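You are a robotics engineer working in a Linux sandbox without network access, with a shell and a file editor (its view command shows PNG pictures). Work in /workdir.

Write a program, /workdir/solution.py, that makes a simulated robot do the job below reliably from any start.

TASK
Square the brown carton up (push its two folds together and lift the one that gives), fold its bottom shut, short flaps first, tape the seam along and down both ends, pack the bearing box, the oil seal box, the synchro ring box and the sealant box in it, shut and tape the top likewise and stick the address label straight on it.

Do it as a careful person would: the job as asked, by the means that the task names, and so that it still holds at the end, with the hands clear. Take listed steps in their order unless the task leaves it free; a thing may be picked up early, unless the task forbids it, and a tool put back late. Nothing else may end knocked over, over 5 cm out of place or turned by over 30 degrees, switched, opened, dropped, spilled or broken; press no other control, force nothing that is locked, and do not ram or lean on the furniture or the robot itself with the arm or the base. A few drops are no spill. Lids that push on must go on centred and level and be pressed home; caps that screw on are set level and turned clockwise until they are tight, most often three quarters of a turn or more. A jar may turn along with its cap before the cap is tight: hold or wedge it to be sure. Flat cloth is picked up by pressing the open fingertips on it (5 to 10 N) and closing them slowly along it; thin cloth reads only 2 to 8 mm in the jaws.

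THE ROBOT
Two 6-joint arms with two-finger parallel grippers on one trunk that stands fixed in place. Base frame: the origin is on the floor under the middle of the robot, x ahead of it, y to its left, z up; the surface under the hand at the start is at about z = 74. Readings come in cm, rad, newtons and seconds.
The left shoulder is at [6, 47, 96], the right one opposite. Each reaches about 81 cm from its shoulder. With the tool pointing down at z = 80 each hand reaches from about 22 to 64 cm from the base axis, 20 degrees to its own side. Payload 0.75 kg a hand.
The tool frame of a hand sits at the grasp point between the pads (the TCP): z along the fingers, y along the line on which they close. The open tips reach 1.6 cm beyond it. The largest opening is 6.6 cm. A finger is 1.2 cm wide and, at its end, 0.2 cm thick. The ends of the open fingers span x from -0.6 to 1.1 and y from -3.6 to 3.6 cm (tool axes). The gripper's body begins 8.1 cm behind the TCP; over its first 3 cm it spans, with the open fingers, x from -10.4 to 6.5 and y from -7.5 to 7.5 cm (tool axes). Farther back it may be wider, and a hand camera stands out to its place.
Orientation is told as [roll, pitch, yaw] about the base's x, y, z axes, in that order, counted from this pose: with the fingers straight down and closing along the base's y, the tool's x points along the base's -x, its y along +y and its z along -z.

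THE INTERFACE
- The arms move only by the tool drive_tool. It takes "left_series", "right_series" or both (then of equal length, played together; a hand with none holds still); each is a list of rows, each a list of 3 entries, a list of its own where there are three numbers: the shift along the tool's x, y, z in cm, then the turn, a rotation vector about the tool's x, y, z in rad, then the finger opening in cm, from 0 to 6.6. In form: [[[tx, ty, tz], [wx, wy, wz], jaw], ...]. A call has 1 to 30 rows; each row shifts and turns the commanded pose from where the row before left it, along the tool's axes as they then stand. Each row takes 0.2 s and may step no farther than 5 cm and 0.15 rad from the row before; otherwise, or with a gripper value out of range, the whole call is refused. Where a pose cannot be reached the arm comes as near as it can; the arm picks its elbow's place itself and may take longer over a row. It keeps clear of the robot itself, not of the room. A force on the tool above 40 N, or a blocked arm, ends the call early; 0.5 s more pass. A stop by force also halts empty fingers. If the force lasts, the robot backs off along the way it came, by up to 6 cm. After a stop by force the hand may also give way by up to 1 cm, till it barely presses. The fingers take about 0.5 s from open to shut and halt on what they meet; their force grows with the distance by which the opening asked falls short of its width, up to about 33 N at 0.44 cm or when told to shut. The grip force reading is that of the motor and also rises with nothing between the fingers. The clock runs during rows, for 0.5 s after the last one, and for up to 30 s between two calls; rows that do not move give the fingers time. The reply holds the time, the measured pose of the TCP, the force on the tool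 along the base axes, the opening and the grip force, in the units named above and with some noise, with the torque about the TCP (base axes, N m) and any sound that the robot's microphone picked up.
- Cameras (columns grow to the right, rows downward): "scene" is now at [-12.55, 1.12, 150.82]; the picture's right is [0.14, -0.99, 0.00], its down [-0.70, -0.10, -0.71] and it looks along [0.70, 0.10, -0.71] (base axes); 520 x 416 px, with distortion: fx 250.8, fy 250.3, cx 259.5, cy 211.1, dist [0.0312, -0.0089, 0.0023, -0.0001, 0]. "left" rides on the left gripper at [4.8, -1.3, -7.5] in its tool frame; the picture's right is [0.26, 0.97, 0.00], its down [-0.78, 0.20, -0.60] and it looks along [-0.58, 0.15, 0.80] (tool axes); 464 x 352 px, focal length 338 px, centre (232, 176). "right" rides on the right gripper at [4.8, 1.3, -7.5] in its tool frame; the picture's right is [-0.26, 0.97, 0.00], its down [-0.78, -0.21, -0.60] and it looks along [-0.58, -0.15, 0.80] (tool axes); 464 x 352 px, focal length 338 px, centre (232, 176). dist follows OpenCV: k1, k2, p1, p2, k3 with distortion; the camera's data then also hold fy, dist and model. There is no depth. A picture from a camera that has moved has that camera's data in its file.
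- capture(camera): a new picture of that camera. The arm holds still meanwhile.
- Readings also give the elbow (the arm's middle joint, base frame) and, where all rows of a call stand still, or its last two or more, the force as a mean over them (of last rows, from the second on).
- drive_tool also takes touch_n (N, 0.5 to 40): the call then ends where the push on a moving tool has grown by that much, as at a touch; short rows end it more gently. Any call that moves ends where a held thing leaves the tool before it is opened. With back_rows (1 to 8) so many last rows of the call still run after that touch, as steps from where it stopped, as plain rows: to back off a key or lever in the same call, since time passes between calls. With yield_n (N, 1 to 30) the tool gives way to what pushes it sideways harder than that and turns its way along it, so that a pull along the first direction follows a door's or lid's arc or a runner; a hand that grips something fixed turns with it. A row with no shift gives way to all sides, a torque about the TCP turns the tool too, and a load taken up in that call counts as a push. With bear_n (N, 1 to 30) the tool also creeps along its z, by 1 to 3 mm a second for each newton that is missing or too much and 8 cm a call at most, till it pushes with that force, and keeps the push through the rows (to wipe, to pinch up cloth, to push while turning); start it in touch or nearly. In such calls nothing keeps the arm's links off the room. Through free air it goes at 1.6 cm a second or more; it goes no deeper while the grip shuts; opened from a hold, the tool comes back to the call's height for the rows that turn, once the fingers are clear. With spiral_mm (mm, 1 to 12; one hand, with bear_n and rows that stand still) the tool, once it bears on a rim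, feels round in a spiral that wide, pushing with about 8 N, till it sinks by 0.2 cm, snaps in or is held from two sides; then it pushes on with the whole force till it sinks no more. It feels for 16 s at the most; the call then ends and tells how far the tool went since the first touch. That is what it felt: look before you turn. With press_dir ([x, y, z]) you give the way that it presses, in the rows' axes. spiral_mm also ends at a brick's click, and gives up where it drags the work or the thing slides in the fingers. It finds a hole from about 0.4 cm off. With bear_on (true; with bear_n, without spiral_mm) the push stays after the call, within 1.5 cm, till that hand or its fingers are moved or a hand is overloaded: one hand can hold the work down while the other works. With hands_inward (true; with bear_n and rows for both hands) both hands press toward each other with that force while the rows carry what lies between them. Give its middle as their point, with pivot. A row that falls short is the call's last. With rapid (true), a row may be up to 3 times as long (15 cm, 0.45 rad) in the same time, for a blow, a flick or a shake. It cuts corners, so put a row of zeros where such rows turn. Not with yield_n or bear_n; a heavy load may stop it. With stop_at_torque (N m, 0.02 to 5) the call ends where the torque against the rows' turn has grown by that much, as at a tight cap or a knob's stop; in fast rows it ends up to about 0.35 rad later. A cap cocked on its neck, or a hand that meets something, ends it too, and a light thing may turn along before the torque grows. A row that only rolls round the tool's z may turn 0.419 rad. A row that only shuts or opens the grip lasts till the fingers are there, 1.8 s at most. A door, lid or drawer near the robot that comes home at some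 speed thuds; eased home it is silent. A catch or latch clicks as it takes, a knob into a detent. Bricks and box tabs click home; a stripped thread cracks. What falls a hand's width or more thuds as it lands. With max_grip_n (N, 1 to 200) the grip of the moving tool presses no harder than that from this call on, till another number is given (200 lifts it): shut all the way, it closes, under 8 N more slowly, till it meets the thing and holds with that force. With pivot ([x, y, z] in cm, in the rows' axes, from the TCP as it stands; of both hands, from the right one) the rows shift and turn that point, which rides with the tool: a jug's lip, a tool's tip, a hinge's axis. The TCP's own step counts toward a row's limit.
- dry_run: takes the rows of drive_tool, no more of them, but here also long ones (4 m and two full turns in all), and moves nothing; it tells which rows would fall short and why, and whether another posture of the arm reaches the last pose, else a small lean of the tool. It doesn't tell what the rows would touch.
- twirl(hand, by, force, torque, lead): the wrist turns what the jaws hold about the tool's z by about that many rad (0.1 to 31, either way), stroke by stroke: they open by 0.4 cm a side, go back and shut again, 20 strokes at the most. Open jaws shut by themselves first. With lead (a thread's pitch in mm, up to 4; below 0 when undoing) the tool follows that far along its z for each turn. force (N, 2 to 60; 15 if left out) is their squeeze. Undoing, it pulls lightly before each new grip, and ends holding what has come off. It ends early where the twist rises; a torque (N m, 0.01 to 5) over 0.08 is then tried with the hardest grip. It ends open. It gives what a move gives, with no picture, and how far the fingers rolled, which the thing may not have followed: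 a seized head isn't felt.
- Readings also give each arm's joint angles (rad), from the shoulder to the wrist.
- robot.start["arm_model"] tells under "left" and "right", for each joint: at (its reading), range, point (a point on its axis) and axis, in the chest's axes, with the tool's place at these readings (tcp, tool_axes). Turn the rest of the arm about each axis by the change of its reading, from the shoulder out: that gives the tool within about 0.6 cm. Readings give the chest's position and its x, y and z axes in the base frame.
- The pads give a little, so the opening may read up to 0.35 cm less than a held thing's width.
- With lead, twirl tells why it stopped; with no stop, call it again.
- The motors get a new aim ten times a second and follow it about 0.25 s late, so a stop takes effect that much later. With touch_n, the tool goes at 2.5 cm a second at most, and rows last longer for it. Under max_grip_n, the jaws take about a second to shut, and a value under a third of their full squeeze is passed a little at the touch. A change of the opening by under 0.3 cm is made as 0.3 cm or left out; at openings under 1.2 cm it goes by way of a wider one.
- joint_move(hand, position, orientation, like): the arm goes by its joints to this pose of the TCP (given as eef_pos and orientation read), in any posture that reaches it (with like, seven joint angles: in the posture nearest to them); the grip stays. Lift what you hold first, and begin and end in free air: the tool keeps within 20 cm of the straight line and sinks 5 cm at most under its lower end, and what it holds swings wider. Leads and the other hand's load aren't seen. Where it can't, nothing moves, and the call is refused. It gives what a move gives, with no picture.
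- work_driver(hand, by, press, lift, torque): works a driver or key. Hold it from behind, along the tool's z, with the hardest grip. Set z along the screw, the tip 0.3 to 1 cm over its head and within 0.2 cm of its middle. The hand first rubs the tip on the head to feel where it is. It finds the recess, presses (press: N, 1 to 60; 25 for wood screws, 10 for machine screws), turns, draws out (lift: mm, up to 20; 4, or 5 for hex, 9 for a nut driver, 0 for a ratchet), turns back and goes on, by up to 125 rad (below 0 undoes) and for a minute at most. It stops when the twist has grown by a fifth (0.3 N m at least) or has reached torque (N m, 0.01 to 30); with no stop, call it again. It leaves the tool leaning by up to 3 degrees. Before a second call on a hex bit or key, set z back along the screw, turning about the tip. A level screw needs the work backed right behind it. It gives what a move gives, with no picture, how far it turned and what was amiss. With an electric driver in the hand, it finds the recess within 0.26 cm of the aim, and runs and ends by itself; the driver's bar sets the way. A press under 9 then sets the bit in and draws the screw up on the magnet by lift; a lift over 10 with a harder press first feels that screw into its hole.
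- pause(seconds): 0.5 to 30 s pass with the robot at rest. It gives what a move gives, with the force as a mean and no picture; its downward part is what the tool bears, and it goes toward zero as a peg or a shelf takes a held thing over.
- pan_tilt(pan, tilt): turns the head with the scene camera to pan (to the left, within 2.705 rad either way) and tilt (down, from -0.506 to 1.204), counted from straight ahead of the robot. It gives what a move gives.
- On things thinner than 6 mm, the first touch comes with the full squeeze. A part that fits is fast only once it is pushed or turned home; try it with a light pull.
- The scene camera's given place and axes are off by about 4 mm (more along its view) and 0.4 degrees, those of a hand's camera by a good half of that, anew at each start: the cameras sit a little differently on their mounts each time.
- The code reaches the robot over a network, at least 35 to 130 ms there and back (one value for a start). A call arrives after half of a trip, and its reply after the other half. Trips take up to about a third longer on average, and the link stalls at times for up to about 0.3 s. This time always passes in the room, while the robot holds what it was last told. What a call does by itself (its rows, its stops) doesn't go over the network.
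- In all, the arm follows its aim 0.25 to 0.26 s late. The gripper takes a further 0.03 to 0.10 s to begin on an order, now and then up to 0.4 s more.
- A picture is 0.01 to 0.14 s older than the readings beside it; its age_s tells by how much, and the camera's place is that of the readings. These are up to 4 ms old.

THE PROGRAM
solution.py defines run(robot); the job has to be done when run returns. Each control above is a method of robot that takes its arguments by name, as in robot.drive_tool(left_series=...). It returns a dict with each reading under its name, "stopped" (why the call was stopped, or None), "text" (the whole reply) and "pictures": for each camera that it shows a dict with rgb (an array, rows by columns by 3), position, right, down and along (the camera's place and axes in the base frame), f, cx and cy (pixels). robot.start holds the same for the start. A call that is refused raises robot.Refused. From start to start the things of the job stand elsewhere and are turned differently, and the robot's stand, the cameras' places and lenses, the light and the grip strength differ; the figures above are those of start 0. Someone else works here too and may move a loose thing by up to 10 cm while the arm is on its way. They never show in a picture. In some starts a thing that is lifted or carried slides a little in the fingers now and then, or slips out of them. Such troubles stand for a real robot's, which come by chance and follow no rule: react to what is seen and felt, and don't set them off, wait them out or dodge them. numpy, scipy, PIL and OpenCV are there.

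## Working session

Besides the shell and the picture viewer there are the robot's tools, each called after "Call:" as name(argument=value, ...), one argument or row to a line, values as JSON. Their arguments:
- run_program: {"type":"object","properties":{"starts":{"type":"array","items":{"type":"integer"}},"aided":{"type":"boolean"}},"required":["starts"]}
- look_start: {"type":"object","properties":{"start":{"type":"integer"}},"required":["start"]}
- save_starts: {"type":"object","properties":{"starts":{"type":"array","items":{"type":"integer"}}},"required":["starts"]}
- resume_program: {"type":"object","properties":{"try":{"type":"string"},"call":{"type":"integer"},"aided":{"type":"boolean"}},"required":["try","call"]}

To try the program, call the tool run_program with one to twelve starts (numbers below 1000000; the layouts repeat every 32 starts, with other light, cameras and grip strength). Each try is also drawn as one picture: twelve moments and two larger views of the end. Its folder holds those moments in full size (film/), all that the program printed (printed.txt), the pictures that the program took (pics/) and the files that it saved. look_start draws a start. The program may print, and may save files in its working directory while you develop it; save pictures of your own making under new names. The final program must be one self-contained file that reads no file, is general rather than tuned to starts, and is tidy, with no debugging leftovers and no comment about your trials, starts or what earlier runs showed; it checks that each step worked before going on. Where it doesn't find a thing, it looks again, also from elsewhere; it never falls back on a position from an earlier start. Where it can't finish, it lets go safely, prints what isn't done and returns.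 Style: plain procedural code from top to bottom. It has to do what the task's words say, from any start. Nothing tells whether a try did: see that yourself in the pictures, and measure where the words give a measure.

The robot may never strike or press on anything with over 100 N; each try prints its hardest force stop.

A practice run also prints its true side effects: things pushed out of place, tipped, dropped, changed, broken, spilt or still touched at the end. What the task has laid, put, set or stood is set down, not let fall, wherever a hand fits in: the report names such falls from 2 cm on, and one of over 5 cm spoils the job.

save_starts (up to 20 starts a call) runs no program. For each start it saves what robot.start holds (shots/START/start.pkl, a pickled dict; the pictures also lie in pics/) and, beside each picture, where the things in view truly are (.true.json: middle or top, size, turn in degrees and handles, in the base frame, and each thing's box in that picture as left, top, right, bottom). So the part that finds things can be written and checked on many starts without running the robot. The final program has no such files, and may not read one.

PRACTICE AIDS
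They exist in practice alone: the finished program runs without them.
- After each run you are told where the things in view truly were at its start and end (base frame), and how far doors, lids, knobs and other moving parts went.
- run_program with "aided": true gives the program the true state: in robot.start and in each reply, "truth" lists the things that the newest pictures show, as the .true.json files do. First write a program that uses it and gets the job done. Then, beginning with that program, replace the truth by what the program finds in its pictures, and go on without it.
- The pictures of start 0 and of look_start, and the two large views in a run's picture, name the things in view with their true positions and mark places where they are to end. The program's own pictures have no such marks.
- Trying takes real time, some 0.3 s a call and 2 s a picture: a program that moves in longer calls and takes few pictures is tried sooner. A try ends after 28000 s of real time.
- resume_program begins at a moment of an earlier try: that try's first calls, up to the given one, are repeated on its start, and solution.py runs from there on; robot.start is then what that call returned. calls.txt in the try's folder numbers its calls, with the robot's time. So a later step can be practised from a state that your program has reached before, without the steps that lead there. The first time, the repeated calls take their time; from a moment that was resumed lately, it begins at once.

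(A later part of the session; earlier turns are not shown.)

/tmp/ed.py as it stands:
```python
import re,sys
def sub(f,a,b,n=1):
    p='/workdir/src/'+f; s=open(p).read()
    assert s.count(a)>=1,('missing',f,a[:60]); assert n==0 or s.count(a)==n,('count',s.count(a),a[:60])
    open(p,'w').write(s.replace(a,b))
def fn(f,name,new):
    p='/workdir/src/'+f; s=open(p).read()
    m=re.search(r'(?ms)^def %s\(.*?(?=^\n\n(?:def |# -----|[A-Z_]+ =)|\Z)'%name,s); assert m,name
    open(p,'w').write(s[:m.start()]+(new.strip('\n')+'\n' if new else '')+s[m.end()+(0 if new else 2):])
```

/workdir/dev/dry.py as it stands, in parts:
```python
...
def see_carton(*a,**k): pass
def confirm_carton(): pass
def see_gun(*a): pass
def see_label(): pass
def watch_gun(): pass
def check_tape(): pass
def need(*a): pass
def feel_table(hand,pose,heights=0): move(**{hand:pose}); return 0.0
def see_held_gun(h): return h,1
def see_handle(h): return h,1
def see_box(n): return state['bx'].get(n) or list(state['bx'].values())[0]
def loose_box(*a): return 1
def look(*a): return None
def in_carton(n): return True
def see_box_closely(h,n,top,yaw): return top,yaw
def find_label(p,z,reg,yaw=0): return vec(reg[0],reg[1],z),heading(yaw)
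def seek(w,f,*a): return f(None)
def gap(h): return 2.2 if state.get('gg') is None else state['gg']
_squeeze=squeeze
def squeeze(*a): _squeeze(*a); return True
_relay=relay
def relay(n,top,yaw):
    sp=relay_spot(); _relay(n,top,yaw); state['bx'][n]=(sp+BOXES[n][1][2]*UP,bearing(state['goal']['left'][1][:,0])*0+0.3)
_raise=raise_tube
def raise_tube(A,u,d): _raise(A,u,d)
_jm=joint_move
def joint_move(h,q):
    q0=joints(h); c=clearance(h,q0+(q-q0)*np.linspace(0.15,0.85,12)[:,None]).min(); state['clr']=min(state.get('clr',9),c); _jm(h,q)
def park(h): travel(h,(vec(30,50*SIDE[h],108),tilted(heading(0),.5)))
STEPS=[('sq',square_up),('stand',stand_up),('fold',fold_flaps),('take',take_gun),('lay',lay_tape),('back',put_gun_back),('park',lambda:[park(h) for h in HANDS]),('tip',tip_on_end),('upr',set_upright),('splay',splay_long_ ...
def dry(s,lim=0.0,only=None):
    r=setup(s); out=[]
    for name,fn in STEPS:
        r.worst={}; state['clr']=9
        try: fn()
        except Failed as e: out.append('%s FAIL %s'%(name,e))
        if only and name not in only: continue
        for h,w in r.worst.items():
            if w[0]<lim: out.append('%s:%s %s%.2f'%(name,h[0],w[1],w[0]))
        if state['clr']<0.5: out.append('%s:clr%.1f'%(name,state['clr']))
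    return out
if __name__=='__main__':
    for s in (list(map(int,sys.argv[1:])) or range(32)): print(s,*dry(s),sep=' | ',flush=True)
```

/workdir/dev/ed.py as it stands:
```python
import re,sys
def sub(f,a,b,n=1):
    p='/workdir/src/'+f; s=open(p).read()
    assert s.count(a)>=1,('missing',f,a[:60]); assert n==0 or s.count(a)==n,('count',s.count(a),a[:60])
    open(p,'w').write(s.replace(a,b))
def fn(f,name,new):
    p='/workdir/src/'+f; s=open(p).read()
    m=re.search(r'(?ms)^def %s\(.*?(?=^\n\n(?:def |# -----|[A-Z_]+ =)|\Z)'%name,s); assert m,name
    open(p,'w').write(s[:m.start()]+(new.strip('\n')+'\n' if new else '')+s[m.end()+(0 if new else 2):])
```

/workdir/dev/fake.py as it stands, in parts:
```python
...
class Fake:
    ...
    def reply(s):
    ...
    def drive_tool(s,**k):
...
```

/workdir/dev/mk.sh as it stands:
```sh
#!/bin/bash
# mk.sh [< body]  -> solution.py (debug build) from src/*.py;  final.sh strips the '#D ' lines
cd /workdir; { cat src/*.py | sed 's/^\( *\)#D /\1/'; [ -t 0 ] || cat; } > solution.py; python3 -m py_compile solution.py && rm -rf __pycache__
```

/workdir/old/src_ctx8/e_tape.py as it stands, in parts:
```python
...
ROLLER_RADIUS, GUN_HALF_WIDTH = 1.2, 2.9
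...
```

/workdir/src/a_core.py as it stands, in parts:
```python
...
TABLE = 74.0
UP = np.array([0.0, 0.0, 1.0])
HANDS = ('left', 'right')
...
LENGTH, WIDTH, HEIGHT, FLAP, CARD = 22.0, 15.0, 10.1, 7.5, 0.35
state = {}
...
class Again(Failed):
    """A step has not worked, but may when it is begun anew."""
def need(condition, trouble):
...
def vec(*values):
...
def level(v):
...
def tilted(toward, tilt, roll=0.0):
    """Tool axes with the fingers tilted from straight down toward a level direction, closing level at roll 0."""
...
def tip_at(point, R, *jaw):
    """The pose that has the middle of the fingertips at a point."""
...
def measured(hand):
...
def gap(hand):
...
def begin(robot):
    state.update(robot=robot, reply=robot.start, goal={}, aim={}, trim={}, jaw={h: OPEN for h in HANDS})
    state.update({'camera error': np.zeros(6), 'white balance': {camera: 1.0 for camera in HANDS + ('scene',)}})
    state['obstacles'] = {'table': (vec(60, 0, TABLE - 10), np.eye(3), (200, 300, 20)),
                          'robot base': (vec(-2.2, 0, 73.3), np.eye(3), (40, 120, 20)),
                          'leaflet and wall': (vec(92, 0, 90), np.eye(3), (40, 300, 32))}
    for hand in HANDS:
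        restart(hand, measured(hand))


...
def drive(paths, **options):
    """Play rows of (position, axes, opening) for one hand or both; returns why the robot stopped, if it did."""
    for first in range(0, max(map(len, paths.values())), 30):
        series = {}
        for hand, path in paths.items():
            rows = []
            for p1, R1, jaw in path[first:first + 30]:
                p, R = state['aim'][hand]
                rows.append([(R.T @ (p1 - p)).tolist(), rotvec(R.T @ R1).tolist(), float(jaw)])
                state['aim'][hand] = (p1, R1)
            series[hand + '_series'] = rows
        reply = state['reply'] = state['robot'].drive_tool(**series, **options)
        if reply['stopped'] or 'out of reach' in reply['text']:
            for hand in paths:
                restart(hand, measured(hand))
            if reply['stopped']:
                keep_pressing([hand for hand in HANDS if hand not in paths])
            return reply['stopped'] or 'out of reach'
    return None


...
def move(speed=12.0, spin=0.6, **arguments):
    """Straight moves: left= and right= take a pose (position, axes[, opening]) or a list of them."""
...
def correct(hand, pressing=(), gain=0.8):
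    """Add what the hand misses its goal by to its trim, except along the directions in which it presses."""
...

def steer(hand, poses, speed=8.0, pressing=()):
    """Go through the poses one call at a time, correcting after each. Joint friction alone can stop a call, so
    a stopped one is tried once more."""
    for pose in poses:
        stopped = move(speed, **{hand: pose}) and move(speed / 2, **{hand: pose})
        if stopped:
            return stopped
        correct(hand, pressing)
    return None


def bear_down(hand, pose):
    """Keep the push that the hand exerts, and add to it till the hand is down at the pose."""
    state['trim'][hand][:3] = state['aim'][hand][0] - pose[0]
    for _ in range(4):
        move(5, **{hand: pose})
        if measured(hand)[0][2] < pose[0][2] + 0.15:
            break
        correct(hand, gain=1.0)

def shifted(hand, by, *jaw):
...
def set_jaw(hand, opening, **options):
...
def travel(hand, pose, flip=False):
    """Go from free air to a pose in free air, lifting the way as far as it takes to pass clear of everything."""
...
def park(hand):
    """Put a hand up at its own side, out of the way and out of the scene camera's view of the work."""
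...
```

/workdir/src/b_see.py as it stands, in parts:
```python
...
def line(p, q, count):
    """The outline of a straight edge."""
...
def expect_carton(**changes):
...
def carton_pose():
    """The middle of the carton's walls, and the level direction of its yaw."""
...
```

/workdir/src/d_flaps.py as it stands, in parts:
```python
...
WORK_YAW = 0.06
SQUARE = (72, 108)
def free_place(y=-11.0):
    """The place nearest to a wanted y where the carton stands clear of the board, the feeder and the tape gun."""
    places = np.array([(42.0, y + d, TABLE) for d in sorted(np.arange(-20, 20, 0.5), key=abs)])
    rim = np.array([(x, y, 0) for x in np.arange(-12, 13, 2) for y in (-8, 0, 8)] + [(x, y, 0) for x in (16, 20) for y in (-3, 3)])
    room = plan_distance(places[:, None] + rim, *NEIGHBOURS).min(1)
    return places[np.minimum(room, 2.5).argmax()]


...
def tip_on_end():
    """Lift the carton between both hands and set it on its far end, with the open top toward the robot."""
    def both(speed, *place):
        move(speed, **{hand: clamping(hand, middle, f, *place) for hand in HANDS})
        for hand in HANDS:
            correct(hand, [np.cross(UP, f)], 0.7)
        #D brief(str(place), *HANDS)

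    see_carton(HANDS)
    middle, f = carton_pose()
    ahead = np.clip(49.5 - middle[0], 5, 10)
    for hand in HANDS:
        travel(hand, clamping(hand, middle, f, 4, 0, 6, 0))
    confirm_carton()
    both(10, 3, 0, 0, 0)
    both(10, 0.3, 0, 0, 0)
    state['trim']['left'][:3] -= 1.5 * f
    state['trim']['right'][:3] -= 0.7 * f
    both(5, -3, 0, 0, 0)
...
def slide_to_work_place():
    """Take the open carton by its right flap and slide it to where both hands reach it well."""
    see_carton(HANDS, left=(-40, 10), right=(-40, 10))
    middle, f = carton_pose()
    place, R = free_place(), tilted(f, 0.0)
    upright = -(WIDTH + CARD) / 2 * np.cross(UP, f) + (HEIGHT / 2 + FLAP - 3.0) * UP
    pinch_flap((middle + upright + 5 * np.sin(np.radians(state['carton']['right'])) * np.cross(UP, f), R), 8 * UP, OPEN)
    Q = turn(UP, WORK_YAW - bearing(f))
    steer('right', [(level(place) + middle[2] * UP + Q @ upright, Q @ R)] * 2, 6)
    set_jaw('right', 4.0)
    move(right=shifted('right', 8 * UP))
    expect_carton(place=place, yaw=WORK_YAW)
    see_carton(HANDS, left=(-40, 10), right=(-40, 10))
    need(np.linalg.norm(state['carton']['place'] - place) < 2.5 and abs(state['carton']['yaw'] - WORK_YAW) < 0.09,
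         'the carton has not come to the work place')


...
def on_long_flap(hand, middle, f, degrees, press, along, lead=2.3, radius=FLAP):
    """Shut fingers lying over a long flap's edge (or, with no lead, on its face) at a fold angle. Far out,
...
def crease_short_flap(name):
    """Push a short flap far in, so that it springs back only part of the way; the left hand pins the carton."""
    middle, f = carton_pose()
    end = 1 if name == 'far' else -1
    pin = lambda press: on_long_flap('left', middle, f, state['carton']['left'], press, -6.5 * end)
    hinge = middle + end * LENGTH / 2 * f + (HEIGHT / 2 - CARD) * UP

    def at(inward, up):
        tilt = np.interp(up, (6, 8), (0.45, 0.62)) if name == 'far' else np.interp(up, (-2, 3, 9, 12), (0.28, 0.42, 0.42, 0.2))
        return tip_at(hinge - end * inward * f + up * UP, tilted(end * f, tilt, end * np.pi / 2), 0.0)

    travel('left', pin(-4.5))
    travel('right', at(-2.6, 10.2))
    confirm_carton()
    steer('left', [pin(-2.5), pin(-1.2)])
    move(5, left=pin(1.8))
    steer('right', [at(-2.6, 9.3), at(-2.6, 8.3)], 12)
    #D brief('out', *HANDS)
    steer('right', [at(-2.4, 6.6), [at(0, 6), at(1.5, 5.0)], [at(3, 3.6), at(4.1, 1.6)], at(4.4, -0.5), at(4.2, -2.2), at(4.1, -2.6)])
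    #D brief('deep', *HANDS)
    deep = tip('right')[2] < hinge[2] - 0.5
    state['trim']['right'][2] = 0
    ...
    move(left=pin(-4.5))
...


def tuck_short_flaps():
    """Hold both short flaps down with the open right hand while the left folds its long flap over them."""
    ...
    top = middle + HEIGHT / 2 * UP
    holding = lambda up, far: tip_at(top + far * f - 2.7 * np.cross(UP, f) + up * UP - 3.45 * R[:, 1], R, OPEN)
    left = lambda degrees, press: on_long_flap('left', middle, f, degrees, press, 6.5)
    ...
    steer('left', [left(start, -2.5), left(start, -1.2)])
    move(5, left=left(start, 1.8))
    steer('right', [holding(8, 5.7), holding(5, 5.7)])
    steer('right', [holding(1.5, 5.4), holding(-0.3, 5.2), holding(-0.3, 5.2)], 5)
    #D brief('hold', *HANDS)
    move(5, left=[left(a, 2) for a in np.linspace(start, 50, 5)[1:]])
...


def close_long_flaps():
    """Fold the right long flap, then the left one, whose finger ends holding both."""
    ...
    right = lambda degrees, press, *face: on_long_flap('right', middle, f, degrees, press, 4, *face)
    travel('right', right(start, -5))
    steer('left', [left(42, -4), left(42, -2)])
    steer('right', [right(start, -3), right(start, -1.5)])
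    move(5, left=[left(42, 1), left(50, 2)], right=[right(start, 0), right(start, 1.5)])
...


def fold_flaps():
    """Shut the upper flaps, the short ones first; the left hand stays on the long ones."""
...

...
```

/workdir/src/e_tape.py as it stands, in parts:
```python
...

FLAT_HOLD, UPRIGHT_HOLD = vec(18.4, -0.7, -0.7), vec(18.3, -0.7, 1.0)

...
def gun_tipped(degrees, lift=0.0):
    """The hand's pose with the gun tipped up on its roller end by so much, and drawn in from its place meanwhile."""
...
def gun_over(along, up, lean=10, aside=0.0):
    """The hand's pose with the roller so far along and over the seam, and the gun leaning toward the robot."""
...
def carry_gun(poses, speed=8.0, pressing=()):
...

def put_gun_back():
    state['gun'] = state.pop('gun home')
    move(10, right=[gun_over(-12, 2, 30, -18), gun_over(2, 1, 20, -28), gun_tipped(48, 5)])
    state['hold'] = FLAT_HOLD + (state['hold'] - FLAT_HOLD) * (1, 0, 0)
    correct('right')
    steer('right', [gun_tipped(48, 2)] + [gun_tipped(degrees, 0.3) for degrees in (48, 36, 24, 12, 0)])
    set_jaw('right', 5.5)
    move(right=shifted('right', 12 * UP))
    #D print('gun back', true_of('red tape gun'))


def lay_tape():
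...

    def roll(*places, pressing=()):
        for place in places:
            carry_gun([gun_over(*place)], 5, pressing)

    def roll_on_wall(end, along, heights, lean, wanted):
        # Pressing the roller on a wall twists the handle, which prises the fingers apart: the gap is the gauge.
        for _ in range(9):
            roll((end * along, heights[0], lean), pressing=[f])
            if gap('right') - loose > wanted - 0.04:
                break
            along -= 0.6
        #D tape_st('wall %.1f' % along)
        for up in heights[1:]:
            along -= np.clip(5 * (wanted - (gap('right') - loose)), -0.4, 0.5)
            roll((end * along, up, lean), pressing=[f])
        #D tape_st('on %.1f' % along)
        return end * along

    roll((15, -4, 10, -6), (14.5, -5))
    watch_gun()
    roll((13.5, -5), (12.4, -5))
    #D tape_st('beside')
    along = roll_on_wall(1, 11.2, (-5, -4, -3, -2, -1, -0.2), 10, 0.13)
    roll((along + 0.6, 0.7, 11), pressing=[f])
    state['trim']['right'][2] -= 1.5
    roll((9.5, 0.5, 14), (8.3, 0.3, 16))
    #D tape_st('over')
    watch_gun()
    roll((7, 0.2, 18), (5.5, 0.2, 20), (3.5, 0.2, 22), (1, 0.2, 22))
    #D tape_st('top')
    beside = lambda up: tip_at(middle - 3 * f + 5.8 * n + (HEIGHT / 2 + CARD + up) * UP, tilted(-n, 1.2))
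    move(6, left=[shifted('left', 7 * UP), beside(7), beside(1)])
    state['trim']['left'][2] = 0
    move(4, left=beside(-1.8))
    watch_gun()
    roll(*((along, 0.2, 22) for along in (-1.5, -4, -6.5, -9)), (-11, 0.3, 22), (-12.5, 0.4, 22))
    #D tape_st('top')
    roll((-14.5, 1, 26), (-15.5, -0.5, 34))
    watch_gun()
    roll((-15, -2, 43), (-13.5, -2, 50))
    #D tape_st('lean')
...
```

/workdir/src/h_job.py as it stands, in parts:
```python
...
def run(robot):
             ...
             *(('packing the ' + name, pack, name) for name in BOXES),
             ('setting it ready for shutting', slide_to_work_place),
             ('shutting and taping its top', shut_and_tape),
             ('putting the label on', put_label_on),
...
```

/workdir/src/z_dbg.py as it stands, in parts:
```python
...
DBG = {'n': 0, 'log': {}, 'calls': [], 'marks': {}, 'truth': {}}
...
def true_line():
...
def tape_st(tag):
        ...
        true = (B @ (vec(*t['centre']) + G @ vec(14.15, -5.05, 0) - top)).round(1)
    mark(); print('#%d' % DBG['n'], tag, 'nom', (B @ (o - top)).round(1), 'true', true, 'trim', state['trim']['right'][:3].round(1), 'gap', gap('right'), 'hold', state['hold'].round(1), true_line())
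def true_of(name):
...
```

```bash
cd /workdir && cat > /tmp/e.py <<'E'
exec(open('/workdir/dev/ed.py').read())
sub('a_core.py',"        reply = state['reply'] = state['robot'].drive_tool(**series, **options)\n","        reply = state['reply'] = state['robot'].drive_tool(**series, **options)\n        state['heard'] += ''.join(line for line in reply['text'].splitlines() if line.startswith('heard'))\n")
sub('a_core.py',"goal={}, aim={}, trim={},","goal={}, aim={}, trim={}, heard='',")
fn('a_core.py','steer','''
def steer(hand, poses, speed=8.0, pressing=()):
    """Go through the poses one call at a time, correcting after each. Joint friction alone can stop a call, so
    a stopped one is tried once more."""
    for pose in poses:
        trim = state['trim'][hand]
        if move(speed, **{hand: pose}):
            state['trim'][hand] = trim
            if move(speed / 2, **{hand: pose}):
                return
        correct(hand, pressing)


def stand_firm(hand):
    """Let a hand that presses on something push back against what moves it aside."""
    if np.linalg.norm(level(measured(hand)[0] - state['goal'][hand][0])) > 0.25:
        correct(hand, [UP], 1.0)
        move(5, **{hand: state['goal'][hand]})
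''')
sub('d_flaps.py',"(42.0, y + d, TABLE)","(41.2, y + d, TABLE)")
sub('d_flaps.py',"pin = lambda press: on_long_flap('left', middle, f, state['carton']['left'], press, -6.5 * end)",
 "lean = min(0, state['carton']['left'])\n    pin = lambda press, degrees=lean: on_long_flap('left', middle, f, degrees, press, -6.5 * end)")
sub('d_flaps.py',"    move(5, left=pin(1.8))\n","    steer('left', [pin(1.8), pin(1.8, min(lean, -6)), pin(1.8, min(lean, -6))], 5, [UP])\n")
sub('d_flaps.py',"- 2.7 * np.cross(UP, f) + up * UP - 3.45","- 1.6 * np.cross(UP, f) + up * UP - 3.45")
sub('d_flaps.py',"""    move(5, left=left(start, 1.8))
    steer('right', [holding(8, 5.7), holding(5, 5.7)])
    steer('right', [holding(1.5, 5.4), holding(-0.3, 5.2), holding(-0.3, 5.2)], 5)
""","""    steer('left', [left(start, 1.8), left(min(start, -4), 1.8)], 5, [UP])
    steer('right', [holding(8, 5.8), holding(5.5, 5.8)])
    steer('right', [holding(1.5, 5.4), holding(-0.3, 5.2)], 5)
    bear_down('right', holding(-0.5, 5.2))
""")
sub('d_flaps.py',"""    travel('right', right(start, -5))
    steer('left', [left(42, -4), left(42, -2)])
""","""    travel('left', left(42, -4.5))
    travel('right', right(start, -5))
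    confirm_carton()
    steer('left', [left(42, -3), left(42, -2)])
""")
sub('d_flaps.py',"""    see_carton(HANDS, left=(-40, 10), right=(-40, 10))
    middle, f = carton_pose()
    place, R""","""    middle, f = carton_pose()
    place, R""")
sub('d_flaps.py',"""    expect_carton(place=place, yaw=WORK_YAW)
    see_carton(HANDS, left=(-40, 10), right=(-40, 10))
    need(np.linalg.norm(state['carton']['place'] - place) < 2.5 and abs(state['carton']['yaw'] - WORK_YAW) < 0.09,
         'the carton has not come to the work place')
""","""    expect_carton(place=place, yaw=WORK_YAW)
""")
fn('d_flaps.py','fold_flaps','''
def see_flaps(**short_flaps):
    park('right')
    if state['carton']['left'] < 60:
        short_flaps['far'] = (-15, 90)
    see_carton(HANDS, walls=SQUARE, left=(-40, 90), right=(-40, 90), **short_flaps)
    return state['carton']


def off_work_place():
    carton = state['carton']
    return np.linalg.norm(carton['place'] - free_place()) > 2.5 or abs(carton['yaw'] - WORK_YAW) > 0.11


def fold_flaps():
    """Shut the upper flaps, the short ones first; the left hand stays on the long ones."""
    see_flaps()
    for _ in range(2):
        if off_work_place() and state['carton']['right'] < 25:
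            slide_to_work_place()
            see_flaps()
    if state['carton']['left'] < 25:
        for name in ('far', 'near'):
            if state['carton'][name] < 40:
                crease_short_flap(name)
                need(see_flaps()[name] > 40, 'the %s short flap does not stay folded' % name)
        tuck_short_flaps()
        carton = see_flaps(near=(55, 90))
        need(carton['left'] > 25 and min(carton['far'], carton['near']) > 70, 'the short flaps do not stay under the long one')
    close_long_flaps()
    see_carton(right=(30, 90))
    need(state['carton']['right'] > 70, 'the long flaps do not stay shut')
    expect_carton(right=88)
''')
sub('h_job.py',"             ('setting it ready for shutting', slide_to_work_place),\n","")
fn('e_tape.py','take_gun','''
def watch_gun():
    """Follow the gun where it slides or swings between the pads."""
    seen = see_handle(state['hold'] + state['handle bias'])
    if seen is not None:
        state['hold'] = seen - state['handle bias']


def lay_gun_down():
    """Tip the gun, which is reared up over its place, back on to its side and let go."""
    steer('right', [gun_tipped(degrees, 0.3) for degrees in (48, 36, 24, 12, 0)])
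    set_jaw('right', 5.5)
    move(right=shifted('right', 12 * UP))
    #D print('gun back', true_of('red tape gun'))


def take_gun():
    """Grip the handle and rear the gun up on its roller, so that it doesn't swing down between the pads."""
    state.update({'hold': FLAT_HOLD, 'handle bias': np.zeros(3)})
    see_gun(['right'])
    state.setdefault('gun home', state['gun'])
    travel('right', gun_tipped(0, 11) + (5.5,))
    before = state['gun']
    see_gun(['right'])
    need(np.linalg.norm(state['gun'][0] - before[0]) < 1.5, 'the tape gun has been moved')
    if np.linalg.norm(state['goal']['right'][0] - gun_tipped(0, 11)[0]) > 3:
        travel('right', gun_tipped(0, 11))
    steer('right', [gun_tipped(0, lift) for lift in (6, 4, 1.5, 0)])
    set_jaw('right', 0)
    need(1.5 < gap('right') < 2.7, 'the hand has missed the tape gun')
    carry_gun([gun_tipped(degrees) for degrees in (12, 24, 36, 48)])
    watch_gun()
    if state['hold'][1] > 1.3 and state.setdefault('regrips', 0) < 2:
        state['regrips'] += 1
        state['hold'][2] = state['hold'][1]
        lay_gun_down()
        raise Again('the tape gun has slid in the fingers')
    carry_gun([gun_tipped(58, 4), gun_over(9, 0, 10, -24), gun_over(14.5, -2, 10, -14)], 12)
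    watch_gun()
    hold, share = see_held_gun(state['hold'])
    if share > 0.2:
        state.update({'hold': hold, 'handle bias': state['hold'] - hold})
    #D print('hold', hold, 'share %.2f' % share, 'bias', state['handle bias']); tape_st('hover')
''')
s=open('/workdir/src/e_tape.py').read(); i=s.rindex('def watch_gun'); j=s.index('def put_gun_back'); open('/workdir/src/e_tape.py','w').write(s[:i]+s[j:])
sub('e_tape.py',"FLAT_HOLD, UPRIGHT_HOLD = vec(18.4, -0.7, -0.7), vec(18.3, -0.7, 1.0)","FLAT_HOLD = vec(18.4, -0.7, -0.7)")
fn('e_tape.py','put_gun_back','''
def put_gun_back():
    state['gun'] = state.pop('gun home')
    move(10, right=[gun_over(-12, 2, 30, -18), gun_over(2, 1, 20, -28), gun_tipped(48, 5)])
    correct('right')
    state['handle bias'] = vec(0, 0.5, 0.5)
    watch_gun()
    steer('right', [gun_tipped(48, 2)])
    state['hold'][2] = state['hold'][1]
    lay_gun_down()
''')
fn('e_tape.py','lay_tape','''
def roll(*places, pressing=()):
    """Take the roller through places, as gun_over has them; tells whether tape was heard to come off the roll."""
    state['heard'] = ''
    carry_gun([gun_over(*place) for place in places], 5, pressing)
    #D DBG['tape'] = DBG.get('tape', '') + ' %.0f,%.0f%s%s' % (*places[-1][:2], '+' * ('rip' in state['heard']), 'SNAP' * ('snap' in state['heard']))
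    return 'rip' in state['heard']


def tape_wall(end, heights, lean):
    """Press the roller on the far (1) or near (-1) wall till the tape sticks, and roll it on; returns how far in
    from the wall the roller is aimed."""
    f, loose = carton_pose()[1], gap('right')
    for along in np.arange(11.8, 6.5, -0.6):
        if roll((end * along, heights[0], lean), pressing=[f]) or gap('right') > loose + 0.25:
            break
        stand_firm('left')
    #D tape_st('wall')
    for up in heights:
        along -= 0.5 * (gap('right') < loose + 0.08 and along > 6.5)
        roll((end * along, up, lean), pressing=[f])
        stand_firm('left')
    #D tape_st('on')
    return end * along


def tape_top(stops):
    """Roll along the seam with the gun's weight on the roller, and with more where no tape comes off."""
    for along in stops:
        height = measured('right')[0][2] - gun_over(along + 1, 0, top_lean(along + 1))[0][2]
        if not roll((along, ROLLER_RADIUS, top_lean(along)), pressing=[UP]):
            state['trim']['right'][2] = max(-2.0, state['trim']['right'][2] - 0.4)
        if along < -11 and measured('right')[0][2] - gun_over(along, 0, top_lean(along))[0][2] < height - 0.4:
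            break
    #D tape_st('top')


def top_lean(along):
    return np.interp(along, (-10, 3, 9.5), (28, 21, 14))


def lay_tape():
    """Roll tape up the far wall, along the seam and down the near wall, while the left hand holds the carton.
    The roller would catch at the edges, so it goes round them in free air."""
    middle, f = carton_pose()
    n = np.cross(UP, f)
    roll((14.3, -4, 9, -6), (14, -5, 8))
    watch_gun()
    roll((13.4, -5, 7), (12.6, -5, 7))
    #D tape_st('beside')
    tape_wall(1, (-5, -3.7, -2.4, -1.2), 7)
    roll((12.3, -1, 7), pressing=[f])
    roll((12.3, 2.2, 10), (10, 2.4, 13))
    #D tape_st('over')
    state['trim']['right'][2] = 0
    tape_top((9.5, 8, 6, 3.5, 1))
    beside = lambda up: tip_at(middle - 3 * f + 5.8 * n + (HEIGHT / 2 + CARD + up) * UP, tilted(-n, 1.2))
    move(6, left=[shifted('left', 7 * UP), beside(7), beside(1)])
    state['trim']['left'][2] = 0
    steer('left', [beside(1)], 4, [UP])
    move(4, left=beside(-3.5))
    watch_gun()
    tape_top((-1.5, -4, -6.5, -9, -10.5, -11.5, -12.5, -13.5))
    state['trim']['right'][2] = 1.5
    roll((-14, 0.5, 34), (-14, -0.5, 45))
    watch_gun()
    roll((-13.8, -1.8, 54), (-13, -2.3, 57))
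    #D tape_st('lean')
    along = tape_wall(-1, (-2.3, -3.4, -4.5), 57)
    state['heard'] = ''
    for lean in (46, 37, 28, 22):
        if 'snap' not in state['heard']:
            roll((along + 0.5, -4.5, lean), pressing=[f])
    roll((-15, -4.5, 30), (-16.5, -4, 32, -4), (-16.5, -2, 35, -12))
    #D tape_st('away')
''')
sub('z_dbg.py',"'hold', state['hold'].round(1), true_line())","true_line().split(' th ')[0][2:], DBG.pop('tape', ''))")
sub('z_dbg.py',"'trim', state['trim']['right'][:3].round(1), 'gap', gap('right'),","'tz %.1f' % state['trim']['right'][2], gap('right'),")
E
python3 /tmp/e.py; sed -i "s/^def see_handle.*/def see_handle(h): return h/; s/('slide',slide_to_work_place),//" dev/dry.py; sed -i 's/def see_gun_in_hand.*/def stand_firm(h): pass/' dev/fake.py; python3 dev/dry.py 0 12; grep -n "MARK 3" runs/089_start*/out.txt
```

```text
0 | fold2:r q7@d198 -0.01
12 | take:r q6@e34 -0.03 | fold2:r q7@d198 -0.01
runs/089_start0/out.txt:41:MARK 3 shutting and taping its bottom call 78 t 106 cpu 11
runs/089_start1/out.txt:41:MARK 3 shutting and taping its bottom call 79 t 110 cpu 11
runs/089_start12/out.txt:36:MARK 3 shutting and taping its bottom call 65 t 93 cpu 9
runs/089_start15/out.txt:36:MARK 3 shutting and taping its bottom call 69 t 92 cpu 8
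runs/089_start20/out.txt:67:MARK 3 shutting and taping its bottom call 124 t 166 cpu 16
runs/089_start3/out.txt:37:MARK 3 shutting and taping its bottom call 66 t 95 cpu 10
```

```bash
cd /workdir && dev/mk.sh </dev/null
```

```text
(no output)
```

Call:
run_program(
  starts=[0,1,2,4,5],
  aided=true,
)

```text
start 0: the program ran to its end; ended at 158 s after 115 calls; force stops 2, the hardest at 42 N; side effects: none; picture: runs/090_start0/film.png
truly, at the start (base frame, cm): bearing box middle [50.3, 20.5, 76.0], turned 23.0 degrees; brown carton inside top [40.3, -7.1, 81.8], turned -66.0 degrees; oil seal box middle [41.1, 17.6, 75.9], turned 14.0 degrees; synchro ring box middle [45.7, 33.7, 76.4], turned 16.0 degrees; sealant box middle [36.8, 30.1, 76.3], turned 111.0 degrees; address label middle [64.8, 17.3, 81.5], turned -101.0 degrees; order board middle [43.0, 26.9, 74.4], turned 19.0 degrees; brown carton left bottom flap middle [35.2, -5.6, 74.8], turned to 0.0 degrees (shut 90.0, open 0.0); brown carton front bottom flap middle [36.3, -8.9, 74.2], turned to 0.0 degrees (shut 90.0, open 0.0); brown carton left wall middle [42.9, -2.0, 74.8], turned to 2.0 degrees (shut 90.0, open 0.0); brown carton back bottom flap middle [42.5, -22.6, 75.1], turned to 0.0 degrees (shut 90.0, open 0.0); label feeder middle [67.3, 16.8, 77.7], turned -101.0 degrees; brown carton left top flap middle [50.6, 1.5, 74.8], turned to 0.0 degrees (shut 90.0, open 0.0); brown carton front top flap middle [52.5, -1.6, 74.2], turned to 0.0 degrees (shut 90.0, open 0.0); brown carton back wall middle [50.6, -18.9, 75.1], turned to 178.0 degrees (shut 90.0, open 0.0); brown carton back top flap middle [58.6, -15.2, 75.1], turned to 0.0 degrees (shut 90.0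, open 0.0)
truly, at the end (base frame, cm): bearing box middle [50.3, 20.5, 76.0], turned 23.0 degrees; oil seal box middle [41.1, 17.6, 75.9], turned 14.0 degrees; synchro ring box middle [45.7, 33.7, 76.4], turned 16.0 degrees; address label middle [64.8, 17.3, 81.5], turned -101.0 degrees; red tape gun middle [50.2, -44.9, 76.9], turned -4.0 degrees; order board middle [43.0, 26.9, 74.4], turned 19.0 degrees
truly, parts that move: brown carton left bottom flap turns from 90 (shut) to 0 (open) degrees: 0 at the start, 0 to 56.8 on the way, 23.9 at the end; brown carton front bottom flap turns from 90 (shut) to 0 (open) degrees: 0 at the start, -14.7 to 5.7 on the way, -1.8 at the end; brown carton left wall turns from 90 (shut) to 0 (open) degrees: 2 at the start, 2 to 135.1 on the way, 80 at the end; brown carton back bottom flap turns from 90 (shut) to 0 (open) degrees: 0 at the start, -7.5 to 0.2 on the way, 0 at the end; brown carton left top flap turns from 90 (shut) to 0 (open) degrees: 0 at the start, 0 to 0.1 on the way, 0.1 at the end; brown carton front top flap turns from 90 (shut) to 0 (open) degrees: 0 at the start, -1.6 to 1.3 on the way, -0.1 at the end; brown carton back wall turns from 90 (shut) to 0 (open) degrees: 178 at the start, 45 to 178 on the way, 100 at the end; brown carton back top flap turns from 90 (shut) to 0 (open) degrees: 0 at the start, -1.5 to 0.8 on the way, -1.2 at the end
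Stopped, as the carton is nowhere to be seen. Not done: shutting and taping its bottom, turning it over, opening its top, packing the bearing box, packing the oil seal box, packing the synchro ring bo

start 1: the program ran to its end; ended at 475 s after 342 calls; force stops 8, the hardest at 46 N; side effects: none; picture: runs/090_start1/film.png
truly, at the start (base frame, cm): bearing box middle [42.1, 18.5, 76.0], turned -5.0 degrees; brown carton inside top [37.8, -8.2, 81.8], turned -75.0 degrees; oil seal box middle [32.6, 20.3, 75.9], turned -14.0 degrees; synchro ring box middle [44.2, 32.3, 76.4], turned -12.0 degrees; sealant box middle [34.7, 33.3, 76.3], turned 83.0 degrees; address label middle [58.0, 22.0, 81.5], turned -86.0 degrees; brown carton left bottom flap middle [33.0, -5.9, 74.8], turned to 0.0 degrees (shut 90.0, open 0.0); brown carton front bottom flap middle [33.6, -9.3, 74.2], turned to 0.0 degrees (shut 90.0, open 0.0); brown carton left wall middle [41.2, -3.6, 74.8], turned to 2.0 degrees (shut 90.0, open 0.0); brown carton left top flap middle [49.4, -1.4, 74.8], turned to 0.0 degrees (shut 90.0, open 0.0); brown carton front top flap middle [50.7, -4.7, 74.2], turned to 0.0 degrees (shut 90.0, open 0.0); order board middle [38.7, 27.6, 74.4], turned -9.0 degrees; brown carton back bottom flap middle [37.5, -23.8, 75.1], turned to 0.0 degrees (shut 90.0, open 0.0); brown carton back wall middle [46.1, -21.5, 75.1], turned to 178.0 degrees (shut 90.0, open 0.0); label feeder middle [60.6, 22.1, 77.7], turned -86.0 degrees; brown carton back top flap middle [54.7, -19.1, 75.1], turned to 0.0 degrees (shut 90.0, open 0.0)
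truly, at the end (base frame, cm): synchro ring box middle [44.2, 32.3, 76.4], turned -12.0 degrees; address label middle [58.0, 22.0, 81.5], turned -86.0 degrees; red tape gun middle [47.3, -41.5, 76.9], turned -1.0 degrees
truly, parts that move: brown carton left bottom flap turns from 90 (shut) to 0 (open) degrees: 0 at the start, -0.2 to 135.6 on the way, 87.8 at the end; brown carton front bottom flap turns from 90 (shut) to 0 (open) degrees: 0 at the start, -9.2 to 91 on the way, 53.3 at the end; brown carton left wall turns from 90 (shut) to 0 (open) degrees: 2 at the start, 2 to 135 on the way, 89.1 at the end; brown carton left top flap turns from 90 (shut) to 0 (open) degrees: 0 at the start, 0 to 2.5 on the way, 1.4 at the end; brown carton front top flap turns from 90 (shut) to 0 (open) degrees: 0 at the start, -16.4 to 18.2 on the way, 0.1 at the end; brown carton back bottom flap turns from 90 (shut) to 0 (open) degrees: 0 at the start, -18.9 to 90.4 on the way, 52.7 at the end; brown carton back wall turns from 90 (shut) to 0 (open) degrees: 178 at the start, 45 to 178 on the way, 90.9 at the end; brown carton back top flap turns from 90 (shut) to 0 (open) degrees: 0 at the start, -2.3 to 22.6 on the way, 10.1 at the end
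Stopped, as the short flaps do not stay under the long one. Not done: shutting and taping its bottom, turning it over, opening its top, packing the bearing box, packing the oil seal box, packing the s

start 2: the program ran to its end; ended at 474 s after 342 calls; force stops 7, the hardest at 46 N; side effects: none; picture: runs/090_start2/film.png
truly, at the start (base frame, cm): brown carton middle [46.1, -10.4, 74.2], turned -92.0 degrees; bearing box middle [40.0, 29.5, 76.0], turned 173.0 degrees; brown carton inside top [41.6, -10.2, 81.8], turned -92.0 degrees; oil seal box middle [49.3, 27.3, 75.9], turned 164.0 degrees; synchro ring box middle [37.2, 15.7, 76.4], turned 166.0 degrees; sealant box middle [46.7, 14.4, 76.3], turned -99.0 degrees; address label middle [66.8, 13.3, 81.5], turned -111.0 degrees; brown carton left bottom flap middle [37.7, -6.6, 74.8], turned to 0.0 degrees (shut 90.0, open 0.0); brown carton front bottom flap middle [37.2, -10.0, 74.2], turned to 0.0 degrees (shut 90.0, open 0.0); order board middle [43.0, 20.2, 74.4], turned 169.0 degrees; brown carton left wall middle [46.2, -6.9, 74.8], turned to 2.0 degrees (shut 90.0, open 0.0); brown carton back bottom flap middle [36.6, -25.0, 75.1], turned to 0.0 degrees (shut 90.0, open 0.0); brown carton back wall middle [45.5, -25.4, 75.1], turned to 178.0 degrees (shut 90.0, open 0.0); brown carton left top flap middle [54.7, -7.2, 74.8], turned to 0.0 degrees (shut 90.0, open 0.0); brown carton front top flap middle [54.9, -10.7, 74.2], turned to 0.0 degrees (shut 90.0, open 0.0); brown carton back top flap middle [54.4, -25.7, 75.1], turned to 0.0 degrees (shut 90.0, open 0.0)
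truly, at the end (base frame, cm): bearing box middle [39.5, 30.1, 76.0], turned 174.0 degrees; oil seal box middle [48.9, 28.2, 75.9], turned 165.0 degrees; synchro ring box middle [37.2, 16.3, 76.4], turned 167.0 degrees; sealant box middle [46.7, 15.2, 76.3], turned -98.0 degrees; address label middle [66.8, 13.3, 81.5], turned -111.0 degrees; red tape gun middle [52.3, -48.5, 76.9], turned 0.0 degrees; label feeder middle [69.2, 12.3, 77.7], turned -111.0 degrees
truly, parts that move: brown carton left bottom flap turns from 90 (shut) to 0 (open) degrees: 0 at the start, 0 to 121.4 on the way, 90 at the end; brown carton front bottom flap turns from 90 (shut) to 0 (open) degrees: 0 at the start, -4 to 90.3 on the way, 90 at the end; brown carton left wall turns from 90 (shut) to 0 (open) degrees: 2 at the start, 2 to 135 on the way, 88.8 at the end; brown carton back bottom flap turns from 90 (shut) to 0 (open) degrees: 0 at the start, -9.9 to 90.4 on the way, 90.3 at the end; brown carton back wall turns from 90 (shut) to 0 (open) degrees: 178 at the start, 45 to 178 on the way, 91.1 at the end; brown carton left top flap turns from 90 (shut) to 0 (open) degrees: 0 at the start, 0 to 0 on the way, -0 at the end; brown carton front top flap turns from 90 (shut) to 0 (open) degrees: 0 at the start, -8.2 to 7.7 on the way, 2 at the end; brown carton back top flap turns from 90 (shut) to 0 (open) degrees: 0 at the start, -10.9 to 12.3 on the way, 4.5 at the end
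Stopped, as the short flaps do not stay under the long one. Not done: shutting and taping its bottom, turning it over, opening its top, packing the bearing box, packing the oil seal box, packing the s

start 4: the program ran to its end; ended at 168 s after 120 calls; force stops 4, the hardest at 40 N; side effects: none; picture: runs/090_start4/film.png
truly, at the start (base frame, cm): brown carton middle [41.4, -11.0, 74.2], turned -65.0 degrees; bearing box middle [51.9, 18.4, 76.0], turned 25.0 degrees; brown carton inside top [37.4, -12.9, 81.8], turned -65.0 degrees; oil seal box middle [42.9, 15.3, 75.9], turned 16.0 degrees; synchro ring box middle [47.0, 31.5, 76.4], turned 18.0 degrees; sealant box middle [38.2, 27.6, 76.3], turned 113.0 degrees; address label middle [64.0, 8.7, 81.5], turned -92.0 degrees; brown carton left bottom flap middle [32.3, -11.5, 74.8], turned to 0.0 degrees (shut 90.0, open 0.0); brown carton front bottom flap middle [33.4, -14.8, 74.2], turned to 0.0 degrees (shut 90.0, open 0.0); brown carton left wall middle [39.9, -7.9, 74.8], turned to 2.0 degrees (shut 90.0, open 0.0); order board middle [44.4, 24.7, 74.4], turned 21.0 degrees; brown carton back bottom flap middle [39.8, -28.4, 75.1], turned to 0.0 degrees (shut 90.0, open 0.0); brown carton left top flap middle [47.6, -4.2, 74.8], turned to 0.0 degrees (shut 90.0, open 0.0); brown carton back wall middle [47.8, -24.6, 75.1], turned to 178.0 degrees (shut 90.0, open 0.0); brown carton front top flap middle [49.5, -7.3, 74.2], turned to 0.0 degrees (shut 90.0, open 0.0); brown carton back top flap middle [55.9, -20.8, 75.1], turned to 0.0 degrees (shut 90.0, open 0.0)
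truly, at the end (base frame, cm): brown carton middle [38.1, 6.7, 84.3], turned -120.0 degrees; bearing box middle [51.9, 18.4, 76.0], turned 25.0 degrees; oil seal box middle [42.9, 15.3, 75.9], turned 16.0 degrees; synchro ring box middle [47.0, 31.5, 76.4], turned 18.0 degrees; sealant box middle [38.2, 27.6, 76.3], turned 113.0 degrees; address label middle [64.0, 8.7, 81.5], turned -92.0 degrees; red tape gun middle [42.8, -46.2, 76.9], turned -6.0 degrees
truly, parts that move: brown carton left bottom flap turns from 90 (shut) to 0 (open) degrees: 0 at the start, 0 to 53.9 on the way, 23.4 at the end; brown carton front bottom flap turns from 90 (shut) to 0 (open) degrees: 0 at the start, -31.4 to 4.8 on the way, -13.4 at the end; brown carton left wall turns from 90 (shut) to 0 (open) degrees: 2 at the start, 2 to 135 on the way, 64.7 at the end; brown carton back bottom flap turns from 90 (shut) to 0 (open) degrees: 0 at the start, -3.8 to 0 on the way, -0.4 at the end; brown carton left top flap turns from 90 (shut) to 0 (open) degrees: 0 at the start, -0.8 to 0 on the way, -0.8 at the end; brown carton back wall turns from 90 (shut) to 0 (open) degrees: 178 at the start, 45 to 178 on the way, 115.3 at the end; brown carton front top flap turns from 90 (shut) to 0 (open) degrees: 0 at the start, -0.8 to 7.4 on the way, -0.3 at the end; brown carton back top flap turns from 90 (shut) to 0 (open) degrees: 0 at the start, -1.3 to 0 on the way, -1.3 at the end
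Stopped, as the carton is nowhere to be seen. Not done: shutting and taping its bottom, turning it over, opening its top, packing the bearing box, packing the oil seal box, packing the synchro ring bo

start 5: the program ran to its end; ended at 148 s after 105 calls; force stops 3, the hardest at 41 N; side effects: none; picture: runs/090_start5/film.png
truly, at the start (base frame, cm): brown carton middle [39.8, -12.4, 74.2], turned -105.0 degrees; bearing box middle [43.5, 31.0, 76.0], turned 156.0 degrees; brown carton inside top [35.5, -11.2, 81.8], turned -105.0 degrees; oil seal box middle [51.8, 26.1, 75.9], turned 147.0 degrees; synchro ring box middle [36.9, 18.6, 76.4], turned 149.0 degrees; sealant box middle [45.5, 14.5, 76.3], turned -116.0 degrees; address label middle [64.3, 7.8, 81.5], turned -85.0 degrees; order board middle [43.7, 21.2, 74.4], turned 152.0 degrees; brown carton left bottom flap middle [32.5, -6.8, 74.8], turned to 0.0 degrees (shut 90.0, open 0.0); brown carton front bottom flap middle [31.2, -10.1, 74.2], turned to 0.0 degrees (shut 90.0, open 0.0); brown carton left wall middle [40.7, -9.0, 74.8], turned to 2.0 degrees (shut 90.0, open 0.0); brown carton back bottom flap middle [27.4, -24.6, 75.1], turned to 0.0 degrees (shut 90.0, open 0.0); brown carton back wall middle [36.0, -26.9, 75.1], turned to 178.0 degrees (shut 90.0, open 0.0); brown carton left top flap middle [48.9, -11.2, 74.8], turned to 0.0 degrees (shut 90.0, open 0.0); brown carton front top flap middle [48.4, -14.7, 74.2], turned to 0.0 degrees (shut 90.0, open 0.0); brown carton back top flap middle [44.5, -29.2, 75.1], turned to 0.0 degrees (shut 90.0, open 0.0)
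truly, at the end (base frame, cm): brown carton middle [36.8, 4.5, 85.2], turned -109.0 degrees; bearing box middle [43.0, 32.7, 76.0], turned 156.0 degrees; oil seal box middle [51.3, 27.9, 75.9], turned 147.0 degrees; synchro ring box middle [36.4, 20.3, 76.4], turned 149.0 degrees; sealant box middle [45.1, 16.2, 76.3], turned -116.0 degrees; address label middle [64.3, 7.8, 81.5], turned -85.0 degrees; red tape gun middle [44.7, -49.4, 76.9], turned -17.0 degrees
truly, parts that move: brown carton left bottom flap turns from 90 (shut) to 0 (open) degrees: 0 at the start, -0.1 to 56.4 on the way, 24.5 at the end; brown carton front bottom flap turns from 90 (shut) to 0 (open) degrees: 0 at the start, -10.7 to 2.5 on the way, -1.7 at the end; brown carton left wall turns from 90 (shut) to 0 (open) degrees: 2 at the start, 2 to 135.1 on the way, 80.5 at the end; brown carton back bottom flap turns from 90 (shut) to 0 (open) degrees: 0 at the start, -5.3 to 2.5 on the way, 1.2 at the end; brown carton back wall turns from 90 (shut) to 0 (open) degrees: 178 at the start, 45 to 178 on the way, 99.5 at the end; brown carton left top flap turns from 90 (shut) to 0 (open) degrees: 0 at the start, -0.1 to 0 on the way, 0 at the end; brown carton front top flap turns from 90 (shut) to 0 (open) degrees: 0 at the start, -2.2 to 6.2 on the way, 0.2 at the end; brown carton back top flap turns from 90 (shut) to 0 (open) degrees: 0 at the start, -1 to 0.1 on the way, -0.7 at the end
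Stopped, as the carton is nowhere to be seen. Not done: shutting and taping its bottom, turning it over, opening its top, packing the bearing box, packing the oil seal box, packing the synchro ring bo
```

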